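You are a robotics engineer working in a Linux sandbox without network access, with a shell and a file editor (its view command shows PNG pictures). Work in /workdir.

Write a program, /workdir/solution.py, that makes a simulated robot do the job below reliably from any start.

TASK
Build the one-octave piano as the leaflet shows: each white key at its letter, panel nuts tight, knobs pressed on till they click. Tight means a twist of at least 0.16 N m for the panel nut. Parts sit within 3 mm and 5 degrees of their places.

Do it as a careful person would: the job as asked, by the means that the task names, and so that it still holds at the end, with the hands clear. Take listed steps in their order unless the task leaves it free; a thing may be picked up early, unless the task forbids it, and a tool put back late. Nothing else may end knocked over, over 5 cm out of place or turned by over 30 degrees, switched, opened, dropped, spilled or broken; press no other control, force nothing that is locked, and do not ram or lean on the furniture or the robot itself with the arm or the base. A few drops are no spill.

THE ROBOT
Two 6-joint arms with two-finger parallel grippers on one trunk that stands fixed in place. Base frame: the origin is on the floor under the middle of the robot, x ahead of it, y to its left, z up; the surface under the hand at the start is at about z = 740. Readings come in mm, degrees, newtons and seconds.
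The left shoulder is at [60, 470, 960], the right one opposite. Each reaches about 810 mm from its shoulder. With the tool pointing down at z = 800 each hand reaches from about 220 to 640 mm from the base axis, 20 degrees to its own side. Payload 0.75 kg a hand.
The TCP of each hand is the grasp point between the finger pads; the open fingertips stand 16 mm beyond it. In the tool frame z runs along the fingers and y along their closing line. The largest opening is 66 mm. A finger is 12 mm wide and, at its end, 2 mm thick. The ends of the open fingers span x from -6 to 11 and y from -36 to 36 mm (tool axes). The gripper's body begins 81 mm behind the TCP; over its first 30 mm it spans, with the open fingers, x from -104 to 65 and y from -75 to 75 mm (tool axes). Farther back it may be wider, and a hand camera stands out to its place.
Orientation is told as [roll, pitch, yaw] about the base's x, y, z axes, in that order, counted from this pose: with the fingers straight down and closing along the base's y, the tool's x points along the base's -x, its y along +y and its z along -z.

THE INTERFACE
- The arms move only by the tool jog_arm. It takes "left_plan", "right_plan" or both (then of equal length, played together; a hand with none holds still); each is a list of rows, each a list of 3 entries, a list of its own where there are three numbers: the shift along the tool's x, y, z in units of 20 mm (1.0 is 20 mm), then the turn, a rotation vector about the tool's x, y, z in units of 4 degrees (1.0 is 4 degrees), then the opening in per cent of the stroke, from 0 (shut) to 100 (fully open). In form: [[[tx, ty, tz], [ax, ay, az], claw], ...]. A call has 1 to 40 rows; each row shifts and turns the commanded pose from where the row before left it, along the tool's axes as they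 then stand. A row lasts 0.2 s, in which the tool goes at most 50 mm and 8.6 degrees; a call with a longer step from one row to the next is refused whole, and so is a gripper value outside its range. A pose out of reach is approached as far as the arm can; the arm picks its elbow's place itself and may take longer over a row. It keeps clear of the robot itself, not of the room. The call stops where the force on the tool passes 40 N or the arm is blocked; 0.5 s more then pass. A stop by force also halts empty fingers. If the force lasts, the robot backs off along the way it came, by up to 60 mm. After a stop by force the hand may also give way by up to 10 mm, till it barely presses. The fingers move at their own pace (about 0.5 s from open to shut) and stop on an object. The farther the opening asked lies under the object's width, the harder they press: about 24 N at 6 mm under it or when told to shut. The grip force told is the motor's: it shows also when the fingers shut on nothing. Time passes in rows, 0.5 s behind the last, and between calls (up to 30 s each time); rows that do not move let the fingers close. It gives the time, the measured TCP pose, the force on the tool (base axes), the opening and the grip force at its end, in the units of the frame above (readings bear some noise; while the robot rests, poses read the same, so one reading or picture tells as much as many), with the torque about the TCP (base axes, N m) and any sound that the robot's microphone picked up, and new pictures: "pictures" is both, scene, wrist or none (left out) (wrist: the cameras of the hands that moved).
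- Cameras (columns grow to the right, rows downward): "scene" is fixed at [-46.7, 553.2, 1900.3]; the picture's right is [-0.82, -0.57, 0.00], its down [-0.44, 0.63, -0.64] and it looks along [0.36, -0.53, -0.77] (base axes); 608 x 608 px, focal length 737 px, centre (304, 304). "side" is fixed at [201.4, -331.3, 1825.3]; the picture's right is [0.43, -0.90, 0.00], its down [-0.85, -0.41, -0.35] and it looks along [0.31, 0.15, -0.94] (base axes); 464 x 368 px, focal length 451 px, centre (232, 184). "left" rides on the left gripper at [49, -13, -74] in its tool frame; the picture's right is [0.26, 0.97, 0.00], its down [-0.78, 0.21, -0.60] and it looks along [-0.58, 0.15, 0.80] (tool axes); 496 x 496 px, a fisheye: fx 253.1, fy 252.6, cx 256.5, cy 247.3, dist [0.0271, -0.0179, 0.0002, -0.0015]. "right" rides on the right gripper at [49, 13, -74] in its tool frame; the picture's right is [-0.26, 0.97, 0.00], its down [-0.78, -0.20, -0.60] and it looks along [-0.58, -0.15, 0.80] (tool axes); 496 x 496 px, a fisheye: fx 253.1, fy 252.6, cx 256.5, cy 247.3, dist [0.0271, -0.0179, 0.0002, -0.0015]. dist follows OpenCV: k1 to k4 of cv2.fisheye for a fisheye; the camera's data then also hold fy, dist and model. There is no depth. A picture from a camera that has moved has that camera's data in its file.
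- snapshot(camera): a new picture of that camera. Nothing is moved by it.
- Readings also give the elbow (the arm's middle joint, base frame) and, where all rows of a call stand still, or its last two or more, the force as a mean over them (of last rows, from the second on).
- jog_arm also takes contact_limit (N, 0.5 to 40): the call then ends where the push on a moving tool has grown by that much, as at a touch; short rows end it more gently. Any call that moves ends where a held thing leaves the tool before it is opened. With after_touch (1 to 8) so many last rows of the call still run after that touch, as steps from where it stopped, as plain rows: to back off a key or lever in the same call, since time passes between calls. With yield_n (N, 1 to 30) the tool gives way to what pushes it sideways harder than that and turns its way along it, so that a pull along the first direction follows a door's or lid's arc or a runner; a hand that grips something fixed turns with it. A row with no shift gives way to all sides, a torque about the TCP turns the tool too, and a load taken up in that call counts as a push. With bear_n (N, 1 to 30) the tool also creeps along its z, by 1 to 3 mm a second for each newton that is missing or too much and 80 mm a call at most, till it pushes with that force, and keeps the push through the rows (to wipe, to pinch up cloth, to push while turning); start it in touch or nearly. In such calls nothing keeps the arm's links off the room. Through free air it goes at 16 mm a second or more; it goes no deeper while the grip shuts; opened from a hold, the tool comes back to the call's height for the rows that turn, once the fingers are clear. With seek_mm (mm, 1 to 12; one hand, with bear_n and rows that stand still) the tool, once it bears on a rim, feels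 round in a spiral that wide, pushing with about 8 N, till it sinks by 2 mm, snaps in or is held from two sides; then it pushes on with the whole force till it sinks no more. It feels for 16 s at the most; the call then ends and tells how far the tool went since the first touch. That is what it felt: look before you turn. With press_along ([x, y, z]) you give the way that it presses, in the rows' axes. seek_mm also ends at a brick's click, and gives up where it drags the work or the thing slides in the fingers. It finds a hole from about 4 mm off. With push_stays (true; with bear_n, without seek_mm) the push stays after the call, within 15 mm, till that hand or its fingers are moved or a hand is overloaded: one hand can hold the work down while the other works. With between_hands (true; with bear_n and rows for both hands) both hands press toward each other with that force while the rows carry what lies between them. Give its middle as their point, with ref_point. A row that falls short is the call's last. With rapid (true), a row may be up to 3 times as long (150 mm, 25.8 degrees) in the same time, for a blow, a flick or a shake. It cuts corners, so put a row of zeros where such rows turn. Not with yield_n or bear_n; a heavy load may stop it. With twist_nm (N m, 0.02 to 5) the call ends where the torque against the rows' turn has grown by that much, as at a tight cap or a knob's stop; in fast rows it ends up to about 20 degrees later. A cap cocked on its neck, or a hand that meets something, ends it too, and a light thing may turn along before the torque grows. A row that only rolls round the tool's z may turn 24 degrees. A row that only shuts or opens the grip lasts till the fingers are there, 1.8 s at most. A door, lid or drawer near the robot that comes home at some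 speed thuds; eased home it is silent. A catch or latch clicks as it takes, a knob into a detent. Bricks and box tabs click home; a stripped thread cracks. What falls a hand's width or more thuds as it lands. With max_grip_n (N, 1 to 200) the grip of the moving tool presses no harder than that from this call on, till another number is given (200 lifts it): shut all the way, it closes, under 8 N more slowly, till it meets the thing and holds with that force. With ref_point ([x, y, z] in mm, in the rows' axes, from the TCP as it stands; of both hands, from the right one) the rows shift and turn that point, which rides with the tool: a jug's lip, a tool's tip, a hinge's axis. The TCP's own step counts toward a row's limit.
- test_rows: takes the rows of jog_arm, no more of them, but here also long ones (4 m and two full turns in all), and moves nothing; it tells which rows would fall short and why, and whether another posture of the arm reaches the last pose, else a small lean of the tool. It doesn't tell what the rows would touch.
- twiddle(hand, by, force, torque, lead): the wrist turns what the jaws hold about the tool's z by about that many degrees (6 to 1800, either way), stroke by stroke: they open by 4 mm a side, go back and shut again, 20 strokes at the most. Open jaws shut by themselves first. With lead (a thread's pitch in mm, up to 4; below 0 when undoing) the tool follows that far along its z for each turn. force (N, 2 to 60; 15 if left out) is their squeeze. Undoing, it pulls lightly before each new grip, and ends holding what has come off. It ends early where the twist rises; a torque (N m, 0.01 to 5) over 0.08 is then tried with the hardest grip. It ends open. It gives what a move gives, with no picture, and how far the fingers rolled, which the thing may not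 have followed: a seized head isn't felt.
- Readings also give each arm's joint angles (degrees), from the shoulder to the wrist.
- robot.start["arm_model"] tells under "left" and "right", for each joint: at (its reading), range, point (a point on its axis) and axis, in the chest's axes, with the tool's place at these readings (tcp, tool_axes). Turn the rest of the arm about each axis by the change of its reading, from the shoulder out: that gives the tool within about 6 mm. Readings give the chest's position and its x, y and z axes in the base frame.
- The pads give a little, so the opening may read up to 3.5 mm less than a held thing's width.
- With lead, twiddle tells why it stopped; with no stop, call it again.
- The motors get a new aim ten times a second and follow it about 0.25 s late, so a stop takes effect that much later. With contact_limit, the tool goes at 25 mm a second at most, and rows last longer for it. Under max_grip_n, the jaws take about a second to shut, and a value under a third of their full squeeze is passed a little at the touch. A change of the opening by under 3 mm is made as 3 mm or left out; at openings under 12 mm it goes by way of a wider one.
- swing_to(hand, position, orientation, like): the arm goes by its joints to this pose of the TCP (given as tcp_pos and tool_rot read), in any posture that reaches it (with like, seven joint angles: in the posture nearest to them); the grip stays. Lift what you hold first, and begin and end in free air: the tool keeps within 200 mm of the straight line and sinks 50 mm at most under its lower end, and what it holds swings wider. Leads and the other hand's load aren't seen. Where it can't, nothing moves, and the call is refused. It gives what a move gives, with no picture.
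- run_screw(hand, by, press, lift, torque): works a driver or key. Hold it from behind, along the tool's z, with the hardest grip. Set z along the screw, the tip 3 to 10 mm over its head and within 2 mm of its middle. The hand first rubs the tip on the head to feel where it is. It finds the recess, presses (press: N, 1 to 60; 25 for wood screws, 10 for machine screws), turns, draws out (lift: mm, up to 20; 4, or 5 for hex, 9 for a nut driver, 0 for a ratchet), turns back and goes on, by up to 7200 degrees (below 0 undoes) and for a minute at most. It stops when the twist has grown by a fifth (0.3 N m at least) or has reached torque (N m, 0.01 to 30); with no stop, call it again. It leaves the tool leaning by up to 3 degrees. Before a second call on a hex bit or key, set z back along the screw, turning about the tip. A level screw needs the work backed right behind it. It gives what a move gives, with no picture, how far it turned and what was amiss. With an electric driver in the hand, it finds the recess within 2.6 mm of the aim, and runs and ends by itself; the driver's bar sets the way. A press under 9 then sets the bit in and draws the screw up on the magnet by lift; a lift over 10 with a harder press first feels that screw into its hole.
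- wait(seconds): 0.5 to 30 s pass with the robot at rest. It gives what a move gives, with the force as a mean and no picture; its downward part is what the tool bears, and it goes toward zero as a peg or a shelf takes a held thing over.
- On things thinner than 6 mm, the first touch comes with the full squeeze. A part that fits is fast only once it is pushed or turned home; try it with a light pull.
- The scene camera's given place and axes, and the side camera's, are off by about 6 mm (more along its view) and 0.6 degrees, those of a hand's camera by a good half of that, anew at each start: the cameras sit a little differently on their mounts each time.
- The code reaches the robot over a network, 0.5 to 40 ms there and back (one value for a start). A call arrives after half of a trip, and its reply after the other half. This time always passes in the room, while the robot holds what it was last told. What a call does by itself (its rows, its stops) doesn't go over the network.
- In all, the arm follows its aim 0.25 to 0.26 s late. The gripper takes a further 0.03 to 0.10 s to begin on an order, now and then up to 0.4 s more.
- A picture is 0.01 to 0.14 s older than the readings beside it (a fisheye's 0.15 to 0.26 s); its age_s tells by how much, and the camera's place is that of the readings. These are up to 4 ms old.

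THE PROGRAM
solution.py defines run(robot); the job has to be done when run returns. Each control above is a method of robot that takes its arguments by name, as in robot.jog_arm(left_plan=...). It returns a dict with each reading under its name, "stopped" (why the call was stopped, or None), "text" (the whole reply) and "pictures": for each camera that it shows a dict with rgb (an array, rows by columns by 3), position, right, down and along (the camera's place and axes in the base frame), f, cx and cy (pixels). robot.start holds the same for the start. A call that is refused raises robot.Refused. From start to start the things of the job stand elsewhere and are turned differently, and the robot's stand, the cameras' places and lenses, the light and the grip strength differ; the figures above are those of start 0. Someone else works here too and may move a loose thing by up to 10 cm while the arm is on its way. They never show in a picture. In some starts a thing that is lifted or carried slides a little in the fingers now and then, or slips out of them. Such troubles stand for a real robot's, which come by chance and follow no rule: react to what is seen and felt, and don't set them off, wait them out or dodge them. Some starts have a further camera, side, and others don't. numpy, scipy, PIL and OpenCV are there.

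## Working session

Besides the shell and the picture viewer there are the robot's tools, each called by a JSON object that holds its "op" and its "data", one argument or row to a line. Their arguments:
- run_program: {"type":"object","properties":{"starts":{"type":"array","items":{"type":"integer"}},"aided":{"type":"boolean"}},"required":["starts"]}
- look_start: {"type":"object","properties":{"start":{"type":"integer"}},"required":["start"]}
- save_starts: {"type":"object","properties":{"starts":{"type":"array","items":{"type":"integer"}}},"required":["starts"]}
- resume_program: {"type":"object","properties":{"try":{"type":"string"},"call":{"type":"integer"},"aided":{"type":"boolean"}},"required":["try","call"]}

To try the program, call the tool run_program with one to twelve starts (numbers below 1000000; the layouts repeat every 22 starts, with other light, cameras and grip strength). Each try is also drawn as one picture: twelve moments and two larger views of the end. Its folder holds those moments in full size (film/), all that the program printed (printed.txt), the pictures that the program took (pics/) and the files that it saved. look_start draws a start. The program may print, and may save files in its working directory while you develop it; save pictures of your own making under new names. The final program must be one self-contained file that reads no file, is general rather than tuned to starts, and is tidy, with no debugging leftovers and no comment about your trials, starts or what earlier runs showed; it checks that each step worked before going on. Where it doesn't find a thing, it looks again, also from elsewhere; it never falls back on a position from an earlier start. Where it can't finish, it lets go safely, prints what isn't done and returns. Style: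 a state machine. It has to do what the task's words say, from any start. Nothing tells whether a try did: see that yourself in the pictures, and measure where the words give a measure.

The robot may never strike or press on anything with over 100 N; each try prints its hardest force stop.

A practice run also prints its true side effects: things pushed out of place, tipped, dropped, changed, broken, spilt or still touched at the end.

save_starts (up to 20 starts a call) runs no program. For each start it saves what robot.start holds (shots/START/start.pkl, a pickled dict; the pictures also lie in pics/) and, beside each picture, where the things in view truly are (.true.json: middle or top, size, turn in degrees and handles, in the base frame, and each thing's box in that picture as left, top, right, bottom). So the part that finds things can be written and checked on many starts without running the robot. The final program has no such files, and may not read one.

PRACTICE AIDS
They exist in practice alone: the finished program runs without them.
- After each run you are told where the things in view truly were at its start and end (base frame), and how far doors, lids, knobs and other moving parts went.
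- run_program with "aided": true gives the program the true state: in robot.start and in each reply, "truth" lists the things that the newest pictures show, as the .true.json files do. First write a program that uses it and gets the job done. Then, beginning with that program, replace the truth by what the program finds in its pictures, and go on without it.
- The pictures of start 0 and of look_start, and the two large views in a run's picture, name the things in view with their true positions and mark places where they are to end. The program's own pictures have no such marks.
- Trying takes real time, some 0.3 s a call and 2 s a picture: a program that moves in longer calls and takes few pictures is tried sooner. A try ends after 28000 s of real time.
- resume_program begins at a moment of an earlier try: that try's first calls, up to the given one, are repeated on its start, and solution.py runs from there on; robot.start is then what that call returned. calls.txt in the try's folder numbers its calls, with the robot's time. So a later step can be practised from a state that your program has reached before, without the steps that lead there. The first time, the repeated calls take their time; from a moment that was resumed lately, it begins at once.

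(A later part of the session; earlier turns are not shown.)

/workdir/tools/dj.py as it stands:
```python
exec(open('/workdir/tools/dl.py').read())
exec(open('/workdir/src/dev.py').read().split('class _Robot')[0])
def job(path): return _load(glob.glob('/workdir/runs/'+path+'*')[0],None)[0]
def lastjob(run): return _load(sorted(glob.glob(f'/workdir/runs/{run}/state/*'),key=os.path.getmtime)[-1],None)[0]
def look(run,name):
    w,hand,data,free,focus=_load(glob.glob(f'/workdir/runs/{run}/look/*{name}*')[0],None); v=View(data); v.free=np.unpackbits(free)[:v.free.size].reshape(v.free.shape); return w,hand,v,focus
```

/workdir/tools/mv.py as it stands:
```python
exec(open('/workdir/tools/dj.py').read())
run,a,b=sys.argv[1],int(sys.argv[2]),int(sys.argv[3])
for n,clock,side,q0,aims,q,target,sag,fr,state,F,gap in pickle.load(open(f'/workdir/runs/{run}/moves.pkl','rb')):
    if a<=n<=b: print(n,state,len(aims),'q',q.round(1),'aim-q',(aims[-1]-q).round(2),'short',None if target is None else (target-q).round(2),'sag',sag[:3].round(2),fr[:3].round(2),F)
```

View /workdir/tmp/a.png

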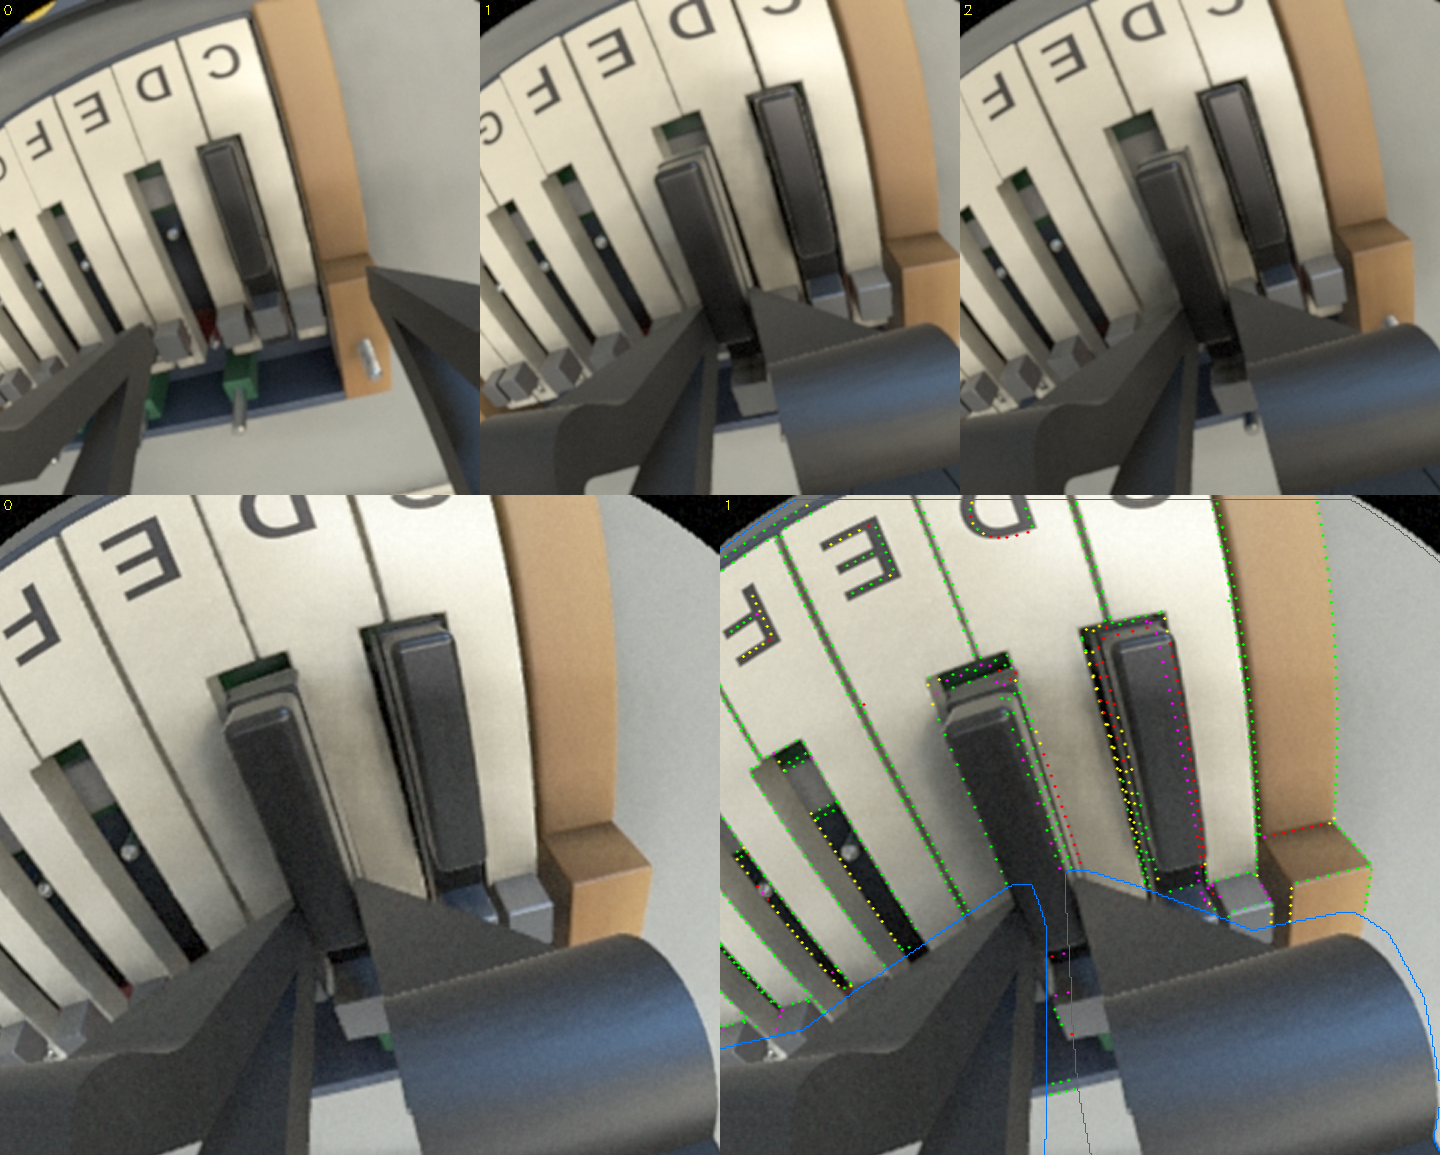

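```bash
cd /workdir; python tools/mv.py 026_start3 598 612 | cut -c1-230;  python tools/mv.py 026_start3 553 556 | cut -c1-230; cat runs/026_start3/calls.txt | sed -n 603,606p | cut -c1-600
```

```text
598 PICK 2 q [   3.3   48.5   67.4    4.9   67.3 -122.5] aim-q [-0.11  0.03 -1.58 -0.07  0.81 -2.6 ] short [ 0.02  0.01 -0.16  0.02  0.36 -2.2 ] sag [-0.02 -1.01 -0.8 ] [0.11 1.04 0.62] [-6.7, -0.3, 1.2]
599 PICK 2 q [   3.1   49.8   66.9    5.3   67.1 -122.7] aim-q [-0.2   0.15 -1.96  0.19  1.22 -2.84] short [-0.07  0.12 -0.53  0.27  0.77 -2.45] sag [-0.02 -1.01 -0.8 ] [0.11 1.04 0.62] [-6.2, 0.3, 1.0]
600 PICK 2 q [   2.9   50.8   66.3    6.2   67.2 -123.4] aim-q [-0.21  0.42 -2.38  0.07  1.72 -2.68] short [-0.05  0.33 -0.95  0.02  1.28 -2.29] sag [-0.04 -0.97 -0.8 ] [0.12 1.06 0.62] [-7.0, -0.2, 0.5]
602 PICK 3 q [   2.8   49.9   65.9    6.4   67.8 -121.3] aim-q [-0.03 -1.94 -1.48 -0.17  1.12 -2.27] short [ 0.02  0.03 -0.06 -0.06  0.67 -2.17] sag [-0.06 -0.87 -0.8 ] [0.12 1.1  0.62] [0.4, -0.3, -2.6]
603 FIT 32 q [37.1 51.2 56.7 -4.7 70.6 39.1] aim-q [ 0.26 -3.29  5.03 -0.03 -2.64 -1.89] short [ 0.32 -3.52  5.21  0.1  -2.8  -1.79] sag [-0.06 -0.87 -0.8 ] [0.12 1.1  0.62] [-2.4, -2.1, 1.9]
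604 FIT 2 q [37.  50.3 59.2 -4.4 67.1 39.2] aim-q [ 0.3  -5.05  4.83  0.24 -2.33 -2.29] short [ 0.23 -3.02  4.9   0.18 -2.38 -1.94] sag [-0.06 -0.98 -0.7 ] [0.12 1.06 0.62] [7.9, 7.4, -2.1]
605 FIT 2 q [36.7 50.3 58.4 -3.8 67.4 38.7] aim-q [ 0.2  -4.45  4.85  0.46 -2.22 -2.43] short [ 0.27 -2.06  4.67  0.29 -2.02 -2.04] sag [ 0.04 -1.23 -0.44] [0.16 1.16 0.62] [3.4, 4.0, -1.5]
606 FIT 2 q [35.6 50.3 57.3  0.  68.3 36.5] aim-q [ 0.11 -3.8   4.97  0.36 -2.32 -2.53] short [ 0.24 -1.26  4.68  0.13 -2.02 -2.13] sag [ 0.04 -1.33 -0.34] [0.16 1.21 0.62] [3.6, 3.3, 1.0]
607 FIT 2 q [35.7 50.4 57.3  0.3 68.3 36.6] aim-q [ 0.35 -3.64  4.85  0.4  -2.36 -2.86] short [ 0.11 -0.78  4.33  0.11 -1.91 -2.46] sag [ 0.12 -1.58 -0.1 ] [0.12 1.28 0.62] [-3.0, -1.6, 0.3]
608 FIT 1 q [35.7 50.4 57.3  0.3 68.3 36.6] aim-q [ 0.35 -3.51  4.9   0.39 -2.54 -2.86] short [ 0.11 -0.65  4.38  0.11 -2.09 -2.46] sag [ 0.12 -1.58 -0.1 ] [0.12 1.28 0.62] [-6.0, -4.7, 0.6]
609 FIT 1 q [35.7 50.5 57.3  0.2 68.3 36.7] aim-q [ 0.33 -3.44  4.95  0.48 -2.72 -2.91] short [ 0.09 -0.58  4.43  0.2  -2.27 -2.51] sag [ 0.12 -1.58 -0.1 ] [0.12 1.28 0.62] [-5.0, -3.3, 0.3]
610 FIT 4 q [36.3 48.2 60.8 -2.3 66.1 38. ] aim-q [ 0.61 -4.94  4.71  0.26 -2.29 -2.48] short [ 0.37 -2.08  4.19  0.27 -1.85 -2.09] sag [ 0.12 -1.58 -0.1 ] [0.12 1.28 0.62] [8.0, 5.4, -1.9]
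611 FIT 2 q [36.3 48.1 60.  -1.4 66.5 37.5] aim-q [ 0.32 -3.96  4.62  0.49 -2.13 -2.65] short [ 0.08 -1.1   4.09  0.21 -1.68 -2.25] sag [ 0.12 -1.58 -0.1 ] [0.12 1.28 0.62] [2.1, 2.2, -1.2]
612 FIT 2 q [36.  48.3 59.3 -0.8 66.8 37.1] aim-q [ 0.06 -3.22  4.3   0.63 -1.69 -2.8 ] short [ 0.07 -0.26  3.77  0.31 -1.25 -2.4 ] sag [ 0.12 -1.69 -0.1 ] [0.13 1.28 0.62] [2.5, 0.4, 0.7]
553 PICK 3 q [  -6.7   36.2   92.3    8.5   54.2 -100.1] aim-q [ 0.   -1.93 -0.68 -0.11 -0.08  0.27] short [ 0.11  0.06  0.   -0.16 -0.32  0.27] sag [-0.11 -1.16 -0.24] [0.15 0.83 0.44] [0.8, 0.3, -3.8]
554 FIT 26 q [40.  51.7 54.1 -5.  72.4 39.3] aim-q [-0.06 -0.23 -0.44  0.05  0.1   0.07] short [ 0.04  0.1  -0.64 -0.04  0.13  0.07] sag [-0.11 -1.16 -0.24] [0.15 0.83 0.44] [0.0, 0.7, 1.8]
555 FIT 2 q [38.8 50.4 57.9 -1.5 68.4 37.5] aim-q [-0.08 -2.27 -0.13  0.11 -0.32 -0.1 ] short [ 0.17 -0.29 -0.18 -0.21 -0.32  0.12] sag [-0.11 -1.14 -0.35] [0.15 0.84 0.4 ] [7.0, 6.2, -1.3]
556 FIT 2 q [38.7 51.3 56.7 -1.  68.8 37.3] aim-q [-0.18 -0.45 -1.03  0.19  0.3  -0.31] short [-0.03 -0.07 -0.24 -0.01  0.16 -0.17] sag [-0.03 -1.27 -0.42] [0.12 0.89 0.37] [-7.2, -5.8, 0.2]
603 1128.3 s jog_arm
604 1129.8 s jog_arm
605 1131.2 s jog_arm
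606 1132.9 s jog_arm
```

```bash
cd /workdir; ls; ls lib tools runs | head -80; wc -l lib/*.py; cat lib/00_head.py lib/50_arm.py
```

```text
lib
old
pics
runs
shots
solution.py
src
start0
tmp
tools
lib:
00_head.py
10_shapes.py
15_kit.py
20_vision.py
30_arm_model.py
40_world.py
50_arm.py
60_plan.py
70_job.py

runs:
003_start0
004_start0
004_start1
005_start2
005_start4
005_start9
006_start2
006_start4
007_start4
008_start4
009_start1
009_start12
009_start17
009_start2
009_start4
009_start7
010_start0
010_start4
011_start4
012_start0
012_start4
013_start4
014_start4
015_start4
016_start4
017_start2
017_start4
018_start1
018_start17
018_start7
019_start7
020_start7
021_start7
022_start7
023_start7
024_start7
025_start0
025_start1
025_start2
025_start3
025_start4
025_start5
025_start6
025_start7
026_start0
026_start10
026_start12
026_start15
026_start17
026_start18
026_start2
026_start3
026_start4
026_start6
026_start7
026_start9

tools:
a1.py
ba.py
ba0.py
ba1.py
ba2.py
build.sh
c1.py
c2.py
c3.py
c4.py
    90 lib/00_head.py
   131 lib/10_shapes.py
   130 lib/15_kit.py
   305 lib/20_vision.py
    34 lib/30_arm_model.py
   390 lib/40_world.py
   168 lib/50_arm.py
   296 lib/60_plan.py
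   410 lib/70_job.py
  1954 total
"""Build the one-octave piano with two soft arms, steered by the hand cameras.

The program knows the shapes of the kit.  It finds them in the pictures of the hands, keeps
their poses and the errors of the arms in one Kalman filter, and closes every grasp and every
fit by looking again.  Lengths are mm and angles degrees; poses are 4 x 4 matrices.
"""
import enum
import functools
import itertools
import math
import re
from collections import Counter, namedtuple

import cv2
import numpy as np
from numpy.lib.stride_tricks import sliding_window_view
from scipy.linalg import block_diag
from scipy.ndimage import gaussian_filter1d, uniform_filter1d
from scipy.optimize import least_squares, linear_sum_assignment
from scipy.spatial.transform import Rotation

TABLE_Z = 740.0


# ---------------------------------------------------------------- poses

def frame(R=None, p=(0, 0, 0)):
    T = np.eye(4)
    if R is not None:
        T[:3, :3] = R
    T[:3, 3] = p
    return T


def shift(x=0.0, y=0.0, z=0.0):
    return frame(None, (x, y, z))


def turn(axis, angle):
    c, s = math.cos(math.radians(angle)), math.sin(math.radians(angle))
    i, j = (axis + 1) % 3, (axis + 2) % 3
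    T = np.eye(4)
    T[i, i], T[i, j], T[j, i], T[j, j] = c, -s, s, c
    return T


def inv(T):
    return frame(T[:3, :3].T, -T[:3, :3].T @ T[:3, 3])


def apply(T, X):
    return np.asarray(X) @ T[:3, :3].T + T[:3, 3]


def twist(v):
    """The pose of a shift and a rotation vector."""
    return frame(cv2.Rodrigues(np.radians(np.array(v[3:], float)))[0], v[:3])


def untwist(T):
    return np.concatenate([T[:3, 3], Rotation.from_matrix(T[:3, :3]).as_rotvec(degrees=True)])


def adjoint(T):
    """Turns a small twist of the frame T into the same motion of the frame that T is given in."""
    R, A = T[:3, :3], np.zeros((6, 6))
    A[:3, :3] = A[3:, 3:] = R
    A[:3, 3:] = np.radians(np.cross(T[:3, 3], R.T).T)
    return A


def on_table(x, y, yaw, z=0.0):
    return shift(x, y, TABLE_Z + z) @ turn(2, yaw)


def yaw_of(T):
    return math.degrees(math.atan2(T[1, 0], T[0, 0]))


def tilt_of(T):
    return math.degrees(math.acos(np.clip(T[2, 2], -1, 1)))


def norm(v, axis=-1):
    return np.linalg.norm(v, axis=axis)


DOWN = turn(1, 180)


# ---------------------------------------------------------------- moving an arm

TIP = np.array([3.7, 0.0, 16.0])


class Trouble(Exception):
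    """A step did not work."""


def line(side, start, end, step):
    """Poses on the straight way between two tool poses, turning the way round that the wrist can."""
    D = Rotation.from_matrix(end[:3, :3] @ start[:3, :3].T)
    change = inverse(side, end) - inverse(side, start)
    spin = math.degrees(2 * math.atan2(*D.as_quat()[2:]))
    spin += 360 * round((change[0] - change[5] - spin) / 360)
    swing = untwist(turn(2, -spin) @ frame(D.as_matrix()))
    n = int(max(norm(end[:3, 3] - start[:3, 3]) / step, math.hypot(spin, norm(swing)) / min(5.0, step / 3))) + 1
    return [frame((turn(2, u * spin) @ twist(u * swing) @ start)[:3, :3], start[:3, 3] + u * (end[:3, 3] - start[:3, 3]))
            for u in np.arange(1, n + 1) / n]


def angles_of(T):
    return Rotation.from_matrix((T @ DOWN)[:3, :3]).as_euler('xyz', degrees=True)


def pose_from(position, angles):
    return frame(Rotation.from_euler('xyz', angles, degrees=True).as_matrix(), position) @ DOWN


def on_grid(T):
    """A pose as coarse as the robot keeps its command."""
    return pose_from(T[:3, 3].round(1), angles_of(T).round(2))


class Arm:
    """Drives one soft arm to true poses.  It aims beyond each joint's sag and friction, and learns both."""
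    FULL_GAP = 66.0
    ROCK = np.array([0.6, 0.7, 0.0])
    STIFFNESS = 3750.0
    SAG, SAG_RANGE = np.array([0.0, -1.2, -0.45, 0.0, 0.0, 0.0]), np.array([0.12, 0.5, 0.35, 0.25, 0.3, 0.25])
    FRICTION = np.array([0.15, 0.88, 0.43, 0.1, 0.1, 0.1])

    def __init__(self, robot, world, side):
        self.robot, self.world, self.side, self.hand = robot, world, side, world.hands[side]
        self.sag, self.friction = self.SAG, self.FRICTION
        self.opening, self.reply, self.doubt, self.clicks = self.FULL_GAP, robot.start, 1.0, 0
        self.aim, self.aim_known, self.rows_sent = self.reading(robot.start, side), False, 0

    @staticmethod
    def reading(reply, side):
        return pose_from(reply[side + '_tcp_pos'], reply[side + '_tool_rot'])

    @property
    def pose(self):
        return self.hand.pose

    @property
    def gap(self):
        return self.reply[self.side + '_finger_gap']

    @property
    def thrust(self):
        return self.reply[self.side + '_contact_force'][2]

    @property
    def torque(self):
        return self.reply[self.side + '_ft_torque'][2]

    def call(self, control, **arguments):
        try:
            self.reply = getattr(self.robot, control)(**arguments)
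        except self.robot.Refused as refusal:
            raise Trouble(f'the robot refused a move ({refusal})') from refusal
        self.clicks += bool(re.search('heard:.*(snap|click)', self.reply['text']))
        self.world.moved(self.hand, inverse(self.side, self.reading(self.reply, self.side)))
        return self.reply

    def regain_aim(self):
        """Command a pose outright, where the hand stands; this also clears what rounding has added up."""
        self.aim, self.aim_known, self.rows_sent = on_grid(forward(self.side, self.hand.q + self.sag)), True, 0
        self.call('swing_to', hand=self.side, position=self.aim[:3, 3].tolist(), orientation=angles_of(self.aim).tolist(),
                  like=list(self.reply[self.side + '_joint angles']))

    def row(self, step=np.zeros(6)):
        step = np.r_[step[:3].round(1), step[3:].round(2)]
        self.aim, self.rows_sent = on_grid(self.aim @ twist(step)), self.rows_sent + step.any()
        return [(step[:3] / 20).tolist(), (step[3:] / 4).tolist(), 100 * float(min(self.opening / self.FULL_GAP, 1))]

    def send(self, aims, rest, picture=False, **options):
        """Play commanded poses as rows, and some rows of rest; True if they all ran."""
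        rows = []
        for aim in aims:
            step = untwist(inv(self.aim) @ aim)
            for left in range(int(max(norm(step[:3]) / 48, norm(step[3:]) / 8.3)) + 1, 0, -1):
                rows.append(self.row(untwist(inv(self.aim) @ aim) / left))
        return self.play(rows + [self.row()] * rest, picture, **options)

    def play(self, rows, picture=False, **options):
        while rows:
            batch, rows = rows[:40], rows[40:]
            self.call('jog_arm', **{self.side + '_plan': batch}, pictures='wrist' if picture and not rows else 'none', **options)
            if self.reply['stopped']:
                self.aim, self.aim_known = on_grid(self.reading(self.reply, self.side)), False
                return False
        return True

    def roll_to(self, angle, pace, sink=0.0, picture=False, **options):
        """Turn the last joint alone, by so many degrees a row, sinking by so many mm a turn; True if it got there."""
        by = angle - self.hand.q[5]
        n = int(abs(by) / pace) + 1
        rows = [self.row(np.array([0, 0, sink / 360, 0, 0, 1]) * by / n) for _ in range(n)]
        return self.play(rows + [self.row()] * picture, picture, **options)

    def follow(self, poses, picture=False, free=True):
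        """Lead the tool through true poses.  In free air, where it comes to rest teaches sag and friction."""
        q = np.vstack([self.hand.q, self.hand.readings_for(np.array(poses))])
        way = np.clip((q[1:] - q[np.maximum(np.arange(len(poses)) - 1, 0)]) / 0.04, -1, 1)
        aims = [forward(self.side, v) for v in q[1:] + self.sag + way * self.friction]
        if not self.send(aims, 2 if picture else 1, picture):
            raise Trouble(f'the {self.side} arm was stopped ({self.reply["stopped"]})')
        self.doubt = min(self.doubt + 0.15 + np.abs(q[-1] - q[0])[:3].sum() / 20, 1.5)
        if free:
            steady = np.abs(q[-1] - q[max(len(q) - 3, 0)])[:3].min() > 0.1 and len(poses) < 4
            gain = self.doubt / (self.doubt + 1) if steady else 0.25
            short = gain * np.clip(q[-1] - self.hand.q, -0.6, 0.6) * (np.abs(way[-1]) > 0.9)
            self.doubt *= 1 - gain * steady
            self.sag = np.clip(self.sag + 0.7 * short, self.SAG - self.SAG_RANGE, self.SAG + self.SAG_RANGE)
            self.friction = np.clip(self.friction + 0.3 * short * way[-1], 0.6 * self.FRICTION, 1.45 * self.FRICTION)

    def move(self, *goals, step=20.0, picture=False, free=True):
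        """Go straight from goal to goal, slowing down before the last."""
        poses = [self.pose]
        for goal in goals:
            poses += line(self.side, poses[-1], goal, step)
        last = untwist(inv(poses[-1]) @ poses[-2])
        if norm(last[:3]) > 5 or norm(last[3:]) > 1.5:
            poses[-1:-1] = [poses[-1] @ twist(u * last) for u in (0.35, 0.08)]
        self.follow(poses[1:], picture, free)

    def rocked(self, pose, notches, point=TIP):
        """A pose tipped about a point of the tool.  One notch more at each step keeps every joint turning, so that none sticks."""
        pivot = apply(pose, point)
        return shift(*pivot) @ twist(np.r_[0, 0, 0, turn(2, self.hand.q[0])[:3, :3] @ self.ROCK * notches]) @ shift(*-pivot) @ pose

    def step_to(self, goal, picture=False, free=True):
        """A short, exact move."""
        self.follow([self.pose @ twist(0.55 * untwist(inv(self.pose) @ goal)), goal], picture, free)

    def push(self, pose, force):
        """Bear straight down on what the tool meets at this pose, by aiming each joint beyond it."""
        q = self.hand.readings_for(pose)
        levers = np.degrees((pose[:3, :3] @ jacobian(self.side, q)[:3])[2])
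        return self.send([forward(self.side, q + self.sag - levers * force / self.STIFFNESS)], 3)

    def miss(self, goal, points=TIP):
        """How far these points of the tool lie from where the goal has them."""
        return apply(self.pose, points) - apply(goal, points)

    def set_opening(self, opening, picture=False):
        self.opening = opening
        self.send([], 6, picture)

    def view(self):
        """The newest picture of this hand."""
        pictures = self.reply['pictures'] if self.side in self.reply['pictures'] else self.robot.snapshot(camera=self.side)['pictures']
        return View(pictures[self.side])
```

```bash
cd /workdir; cat lib/70_job.py
```

```text
# ---------------------------------------------------------------- the job

State = enum.Enum('State', 'SURVEY CHOOSE FIND PULL PICK SET_DOWN FIT SCREW PRESS CHECK RECOVER FINISH')
PARK = dict(left=shift(300, 400, 950) @ DOWN, right=shift(330, -400, 950) @ DOWN)
VIEWPOINTS = dict(right=((380, -170), (490, -200), (540, -340), (560, -480), (370, -480), (290, -340), (280, -150)),
                  left=((380, 70), (490, 110), (590, 210), (450, 250), (310, 230), (280, 60)))
ANCHORS = dict(right=(((550, -160), 10), ((550, -160), 50), ((450, -170), 0), ((560, -260), 30), ((500, -100), -30), ((380, -170), 0)),
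               left=(((440, 20), -50), ((440, 20), -90), ((520, 100), -80), ((350, -20), -25), ((440, 20), -20), ((350, -20), -70)))
FINGERTIPS = TIP + [(-25, 0, 0), (25, 0, 0)]
NUDGED = np.array([0.7, 0.7, 0, 0, 0, 0.3])
HEAD_SWING, SIDESTEPS = 0.9, (0, 0, 0.6, -0.6, 1.1, -1.1)
STROKE, THREAD_PITCH, THREAD_LENGTH, TIGHT = 130.0, 1.0, 6.5, 0.2


class Job:
    """The state machine.  Each state is a method that does one step, checks it and names the next state."""

    def __init__(self, robot):
        self.world = World({side: inverse(side, Arm.reading(robot.start, side)) for side in SHOULDER})
        self.arms = {side: Arm(robot, self.world, side) for side in SHOULDER}
        self.planner = Planner(self.world)
        self.todo, self.fast, self.state = list(LEAFLET), set(), State.SURVEY
        self.arm = self.thing = self.leg = self.tug = self.seat = None
        self.count = Counter()

    def step(self):
        try:
            self.state = getattr(self, self.state.name.lower())()
        except Trouble as trouble:
            print(f'{self.todo[0].name if self.todo else "end"}: {trouble}')
            self.trace('TROUBLE', trouble)
            self.state = State.RECOVER

    # ---- helpers

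    @property
    def held(self):
        return self.thing if self.thing is not None and self.arm is not None and self.thing.parent is self.arm.hand else None

    def spent(self, what, limit):
        """Count one more attempt for the present part; True if that is one too many."""
        self.count[self.todo[0], what] += 1
        return self.count[self.todo[0], what] > limit

    def use(self, side):
        """Take this arm into use, with the other one out of its way."""
        if self.arm is not None and self.arm.side != side:
            self.travel(PARK[self.arm.side])
        self.arm = self.arms[side]
        return self.arm

    def travel(self, goal, picture=False):
        arm = self.arm
        way = self.planner.way(arm.side, goal, arm.opening if self.held is None else arm.gap, self.held)
        if not arm.aim_known or arm.rows_sent > 150:
            arm.move(way[0], step=10, free=False)
            arm.regain_aim()
        arm.move(*way, picture=picture)

    def look(self, focus=None):
        view = self.arm.view()
        view.hide_hand(self.arm.hand.mount, self.arm.gap)
        if self.held:
            self.world.loosen(self.held, (0.3, 0.1, 0.3, 0.1, 0.6, 0.1), inv(self.held.local) @ shift(*TIP))
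        self.world.look(self.arm.hand, view, focus)
        return view, self.arm.hand.camera

    def viewpoint(self, side, place, yaw, height):
        return self.planner.within_reach(side, shift(*place, TABLE_Z + height) @ turn(2, yaw) @ DOWN)

    def look_from(self, side, place, yaw, height, focus=None):
        self.use(side).opening = Arm.FULL_GAP
        self.travel(self.viewpoint(side, place, yaw, height), picture=True)
        return self.look(focus)

    def look_over(self, thing, grip):
        """Look at a thing from above its grip; True if it is as planned."""
        arm, planned, part = self.arm, thing.pose, thing.part
        arm.opening = Arm.FULL_GAP
        self.travel(self.planner.hover(arm.side, planned @ grip.tool, arm.opening), picture=True)
        self.look(thing)
        return thing.found and thing.part is part and norm(apply(thing.pose, skin(part.shape)) - apply(planned, skin(part.shape))).max() < 12

    def come_down(self, thing, grip, opening):
        """Put the open fingers round a thing and shut them."""
        arm, goal = self.arm, thing.pose @ grip.tool
        arm.opening, above = opening, arm.rocked(raised(goal, 25), -3)
        arm.move(frame(above[:3, :3], (*above[:2, 3], arm.pose[2, 3] - 4)), above, step=8)
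        for tolerance in (1.5, 2.2, 3.0):
            for notches, height in ((-2, 15), (-1, 6), (0, 0)):
                arm.step_to(arm.rocked(raised(goal, height), notches))
            self.trace('down', arm.miss(goal) @ goal[:3, :3])
            if norm(arm.miss(goal, FINGERTIPS)).max() < tolerance:
                return self.shut(grip)
            arm.move(above, step=8, free=False)
        raise Trouble(f'the fingers did not get down round the {thing.part.name}')

    def shut(self, grip):
        self.arm.set_opening(0)
        if not grip.width - 4.5 < self.arm.gap < grip.span + 2.5:
            raise Trouble(f'the fingers shut to {self.arm.gap:.1f} mm')

    def let_go(self, parent, play):
        """Open the fingers a little and leave the held part where it is."""
        self.world.attach(self.held, parent)
        self.arm.set_opening(self.leg.grip.width + play)
        self.arm.move(raised(self.arm.pose, 14), step=4, free=False)

    def over_seat(self, height):
        """The tool's pose that has the held part at this height over its seat, a white key's head swung clear of its neighbour."""
        thing, part = self.thing, self.thing.part
        swing = turn(2, HEAD_SWING * np.clip((height - 7) / 4, 0, 1) * (part.kind == 'white'))
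        pose = self.world.case.pose @ raised(self.seat, height) @ shift(*part.sockets[0]) @ swing @ shift(*-part.sockets[0])
        return self.arm.rocked(pose @ inv(thing.local), min(0, (part.meets.max() - height) / 5), apply(thing.local, part.sockets.mean(0)))

    def socket_offsets(self):
        """How far each socket of the part is from its place, in the case's axes."""
        part = self.thing.part
        return apply(inv(self.world.case.pose @ part.seat) @ self.thing.pose, part.sockets) - part.sockets

    def ease_down(self, start, end):
        """Lower the held part in small steps and look; True if its sockets have come along."""
        heights = np.linspace(start, end, int((start - end) / 1.6) + 2)[1:]
        for height in heights:
            self.arm.follow([self.over_seat(height)], picture=height == heights[-1], free=False)
            self.trace(height)
        self.look(self.thing)
        self.trace('sockets', self.socket_offsets().ravel())
        return (self.socket_offsets()[:, 2] < np.maximum(self.thing.part.meets - 2, end + 2)).all()

    def on_axis(self, height, sigma):
        """Note that the nut or knob is on its post, at about this height."""
        case = self.world.case
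        self.world.put(self.thing, case.pose @ raised(self.thing.part.seat, height), (0.2, 0.2, sigma, 0.3, 0.3, 0), case)

    def coaxial(self, height, roll):
        """The tool's pose that has the fingers' ends on the post's axis, this high over the seat, at this angle of the last joint."""
        tool = self.world.case.pose @ raised(self.thing.part.seat, height + TIP[2]) @ DOWN
        return tool @ turn(2, roll - self.arm.hand.readings_for(tool)[5])

    def tighten(self):
        """Turn on slowly against the twist; give the twist that was read at least twice."""
        arm, twists = self.arm, [0.0, 0.0]
        while len(twists) < 7 and sorted(twists)[-2] < 1.2 * TIGHT:
            arm.roll_to(arm.hand.q[5] + 2.5, 1)
            twists.append(arm.torque)
        self.trace('twists', twists)
        return sorted(twists)[-2]

    def trace(self, *a):
        pass

    # ---- states

    def survey(self):
        """Learn where each camera sits and how each hand stands, and look over the table with both."""
        world = self.world
        for arm in self.arms.values():
            arm.regain_aim()
        self.arms['left'].move(PARK['left'])
        for side, places in VIEWPOINTS.items():
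            arm, views = self.use(side), []
            for place in places[::-1]:
                arm.move(self.viewpoint(side, place, 0, 190), step=30, picture=True)
                views.append(arm.view())
            arm.hand.mount = calibrate_mount(views, inv(forward(side, arm.hand.q)) @ views[-1].told, arm.gap)
            for place, yaw in ANCHORS[side]:
                self.look_from(side, place, yaw, 190)
                if arm.hand.anchored:
                    break
            else:
                return State.FINISH
            shots = [self.look_from(side, p, 0, 190) for p in (*np.add(place, np.outer((0.25, 0.6), np.subtract(places[0], place))), *places)]
            if side == 'right':
                world.find_wall(shots[4:])
        self.seek([CASE, *LEAFLET], [(-60, 150)])
        return State.CHOOSE

    def seek(self, parts, outlooks):
        """Look for these parts round where they were last seen, then all over the table; True once all are found."""
        def missing():
            return [t for t in map(self.world.thing, parts) if not t.found]

        stops = []
        for thing, (yaw, height) in itertools.product([t for t in missing() if t.local is not None], outlooks):
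            place = (thing.pose[:3, 3] - 55 * turn(2, yaw)[:3, 0])[:2]
            stops.append(('right' if norm(place - SHOULDER['right'][:2]) < 640 else 'left', place, yaw, height))
        sides = sorted(VIEWPOINTS, key=lambda side: side != self.arm.side)
        stops += [(side, place, *outlook) for outlook in outlooks for side in sides for place in VIEWPOINTS[side]]
        for stop in stops:
            if missing():
                self.look_from(*stop)
        return not missing()

    def find(self):
        """Search for the case or the next part."""
        return State.CHOOSE if self.seek([CASE, self.todo[0]], [(0, 140), (-60, 150), (60, 170)]) else State.FINISH

    def choose(self):
        """Decide what the next part needs: a search, a nearer case or a pick."""
        if not self.todo or self.spent('choice', 25):
            return State.FINISH
        part, world = self.todo[0], self.world
        self.thing = self.planner.handiest(part)
        if not (world.case.found and self.thing.found):
            return State.FIND
        world.note_fixtures()
        stretch = self.planner.stretch(world.case.pose[None], self.todo if part is PANEL else [part])[0]
        if stretch > EASY_REACH + (50 if part is BOARD else 12) and self.thing.parent is None and not self.spent('pull', 6):
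            self.tug = self.planner.pull(self.todo)
            if self.tug:
                return State.PULL
        self.leg = self.planner.leg(self.thing)
        return State.PICK if self.leg else State.FINISH

    def pull(self):
        """Draw the case toward the right arm by one of its walls."""
        arm, case = self.use('right'), self.world.case
        grip, opening, poses = self.tug
        planned = case.pose
        if not self.look_over(case, grip):
            return State.CHOOSE
        self.come_down(case, grip, opening)
        start, tip = case.pose, apply(arm.pose, TIP)
        arm.move(*[start @ inv(planned) @ T @ grip.tool for T in poses[:12]], step=7, free=False)
        arm.follow([frame((start @ inv(planned) @ poses[:12][-1] @ grip.tool)[:3, :3], arm.pose[:3, 3])], free=False)
        moved = (apply(arm.pose, TIP) - tip) * (1, 1, 0)
        arm.set_opening(opening)
        self.world.put(case, self.planner.slide(start, apply(grip.tool, TIP)[:2], yaw_of(frame(np.outer(moved, (1, 0, 0)))), norm(moved) / 28)[-1],
                       (5, 5, 0.05, 0.02, 0.02, 3))
        arm.move(raised(arm.pose, 20), step=6, free=False)
        self.look_from('right', case.pose[:2, 3] - (30, 20), 0, 130, case)
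        return State.CHOOSE

    def pick(self):
        """Take the part."""
        arm, thing, grip = self.use(self.leg.side), self.thing, self.leg.grip
        if not self.look_over(thing, grip):
            return State.CHOOSE
        if self.leg.spot is None and not thing.recognised and not self.spent('reading', 3):
            self.look_from(arm.side, apply(thing.pose, (0, -30, 0))[:2], 40 * self.count[thing.part, 'reading'] - 80, 80, thing)
            return State.CHOOSE
        self.come_down(thing, grip, self.leg.opening)
        askew = grip.span != grip.width
        seen = untwist(inv(arm.pose @ shift(*TIP)) @ thing.pose @ grip.tool @ shift(*TIP)) * (1, 0, 1, 0, 1, 0)
        self.world.put(thing, arm.pose @ shift(*TIP) @ twist(seen) @ shift(*-TIP) @ inv(grip.held), np.zeros(6), arm.hand)
        self.world.loosen(thing, np.multiply((1, 0.4, 1, 1, 1.5, 1), 4 if askew else 1), grip.held @ shift(*TIP))
        arm.move(raised(arm.pose, 10), step=4, free=False)
        return State.FIT if self.leg.spot is None else State.SET_DOWN

    def set_down(self):
        """Lay the held part on a free spot of the table."""
        arm, thing, spot = self.arm, self.thing, self.leg.spot
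        self.travel(raised(spot, 32) @ inv(thing.local), picture=True)
        self.look(thing)
        for notches, height in ((-2.5, 20), (-1.5, 11), (-0.5, 4), (0, -0.5)):
            arm.step_to(arm.rocked(raised(spot, height) @ inv(thing.local), notches), free=height > 0)
        self.let_go(None, 9)
        self.world.put(thing, on_table(*thing.pose[:2, 3], yaw_of(thing.pose)), (1.5, 1.5, 0.05, 0.02, 0.02, 1.5))
        return State.CHOOSE

    def fit(self):
        """Line the held part up over its pins by sight and lower it onto them."""
        arm, thing, world = self.arm, self.thing, self.world
        part, meet = thing.part, thing.part.meets.max()
        seat = self.seat = self.planner.fitting(thing, self.leg.grip)[0]
        self.travel(self.over_seat(meet + 18), picture=True)
        planned = world.case.pose
        self.look(thing)
        arm.clicks = 0
        for sidestep in SIDESTEPS:
            if not world.case.found or norm(untwist(inv(planned) @ world.case.pose)) > 12:
                raise Trouble('the case is not where it was')
            if tilt_of(inv(self.leg.grip.held) @ inv(thing.local)) > (6 if thing.shape.round else 12):
                raise Trouble('it has slid in the fingers')
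            self.seat = shift(sidestep) @ seat
            for height in (12, 7, 2, -2):
                arm.step_to(self.over_seat(meet + height), picture=height == 7, free=height > 0)
                self.trace(meet + height)
                if height == 7:
                    self.look(thing)
            world.loosen(world.case, NUDGED)
            if self.ease_down(meet - 2, meet - 5):
                if thing.shape.round:
                    return State.SCREW if part.kind == 'nut' else State.PRESS
                if self.ease_down(meet - 5, min(self.planner.fitting(thing, self.leg.grip)[1], meet - 6)):
                    self.let_go(world.case, RELEASE)
                    world.put(thing, world.case.pose @ part.seat, (1.2, 1.2, 2, 2, 2, 1.5), world.case)
                    return State.CHECK
            arm.move(self.over_seat(meet + 17), step=4, picture=True, free=False)
            world.loosen(world.case, NUDGED)
            self.look(thing)
        raise Trouble('it does not go onto its pins')

    def screw(self):
        """Run the nut down its stud by one stroke of the wrist, and tighten it when the twist rises."""
        arm, nut = self.arm, self.thing
        if self.spent('stroke', 30):
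            return State.FINISH
        if not self.held:
            arm.roll_to(-STROKE, 22, picture=True)
            self.look(nut)
            goal = self.coaxial(self.socket_offsets()[0, 2] + 4, -STROKE)
            self.trace('nut', self.socket_offsets()[0], 'miss', arm.miss(goal, (0, 0, 16)) @ goal[:3, :3])
            if norm(self.socket_offsets()[0, :2]) > 3:
                raise Trouble('it is not on its stud')
            if norm(arm.miss(goal, (0, 0, 16))) > 1.3:
                for notches, height in ((-2, 9), (-1, 5), (0, 0)):
                    arm.step_to(arm.rocked(raised(goal, height), notches), free=height > 0)
                self.trace('   centred', arm.miss(goal, (0, 0, 16)) @ goal[:3, :3])
            self.shut(self.leg.grip)
        height, start = self.socket_offsets()[0, 2], arm.hand.q[5]
        self.on_axis(height, 0.6)
        if height > THREAD_LENGTH - 1.2:
            arm.push(arm.pose, 7)
        if not arm.roll_to(STROKE, 8, THREAD_PITCH, twist_nm=0.14) and arm.gap > self.leg.grip.width - 4.5:
            if self.tighten() > TIGHT or (height < 1.5 and self.spent('tightening', 2)):
                self.fast.add(nut.part)
        self.on_axis(max(0, height - THREAD_PITCH * (arm.hand.q[5] - start) / 360), 0.6)
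        self.world.loosen(self.world.case, NUDGED)
        arm.push(arm.pose, 0)
        arm.set_opening(self.leg.grip.width + 10)
        return State.CHECK if nut.part in self.fast else State.SCREW

    def press(self):
        """Push the knob down its shaft till it clicks: as it is held, or else with the fingertips on its top."""
        arm, knob = self.arm, self.thing
        height = self.socket_offsets()[0, 2]
        if not self.held:
            arm.opening = 0
            top = self.coaxial(height + knob.shape.hi[2], arm.hand.q[5]) @ shift(-TIP[0])
            self.travel(arm.rocked(raised(top, 22), -3))
            for notches, above in ((-2, 13), (-1, 5), (0, 0)):
                arm.step_to(arm.rocked(raised(top, above), notches), free=above > 0)
        home = raised(arm.pose, -height)
        for force in range(6, 37, 3):
            if arm.clicks or arm.thrust > 34 or not arm.push(home, force):
                break
            self.trace('push', force, arm.reply['right_contact_force'], arm.miss(home))
        if arm.clicks:
            self.fast.add(knob.part)
        arm.push(arm.pose, 0)
        if self.held:
            self.let_go(self.world.case, 9)
        self.on_axis(0, 1.5)
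        return State.CHECK

    def check(self):
        """See from above that the part is in its seat; go on with it if it is not, or not fast."""
        arm, thing, world = self.arm, self.thing, self.world
        part, hand = thing.part, arm.pose
        arm.move(raised(hand, 14), step=7, free=False)
        arm.opening = Arm.FULL_GAP
        arm.move(self.planner.hover(arm.side, frame(hand[:3, :3], (thing.pose @ self.leg.grip.held)[:3, 3]), arm.opening), picture=True)
        world.loosen(world.case, NUDGED)
        self.look(thing)
        off = self.socket_offsets()
        self.trace('seated', untwist(inv(part.seat) @ thing.local), '%.2f/%d' % (thing.agreement, thing.edges))
        if thing.shape.round and norm(off[0, :2]) < 3 and off[0, 2] < part.meets[0] - 2:
            if part.kind == 'nut' and (part not in self.fast or off[0, 2] > 2):
                self.fast.discard(part)
                grip = self.planner.turning_grip(thing)
                if self.look_over(thing, grip):
                    self.come_down(thing, grip, grip.width + 10)
                    world.attach(thing, arm.hand)
                    return State.SCREW
                return State.FINISH if self.spent('nut look', 5) else State.CHECK
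            if part not in self.fast:
                return State.FINISH if self.spent('press', 3) else State.PRESS
        elif norm(apply(thing.local, skin(part.shape)) - apply(part.seat, skin(part.shape))).max() > 3:
            return State.CHOOSE
        self.todo.pop(0)
        return State.CHOOSE

    def recover(self):
        """Get the hand free and see what has become of the part."""
        arm, thing, world = self.arm, self.thing, self.world
        if self.spent('recovery', 8):
            return State.FINISH
        world.loosen(world.case, 3 * NUDGED)
        if self.held and arm.gap < self.leg.grip.width - 4.5:
            world.lose(thing)
        if not self.held:
            arm.set_opening(max(arm.opening, arm.gap + 5))
        arm.move(raised(arm.pose, 25), step=5, picture=True, free=False)
        self.look(self.held)
        if self.held:
            self.leg = self.planner.lay_aside(thing, self.leg)
            return State.SET_DOWN if self.leg.spot is not None else State.FINISH
        return State.CHECK if thing is not None and thing.parent is world.case else State.CHOOSE

    def finish(self):
        """Let go of what is still held, and take the hands away."""
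        try:
            if self.held and self.leg.spot is not None:
                self.set_down()
            elif self.held:
                self.let_go(self.world.case, RELEASE)
            for side in sorted(PARK, key=lambda side: side != self.arm.side):
                self.use(side)
                self.travel(PARK[side])
        except Trouble as trouble:
            print(trouble)
        print('Not done: ' + ', '.join(part.name for part in self.todo) if self.todo else 'The piano is built.')


def run(robot):
    job = Job(robot)
    while job.state:
        job.step()
```

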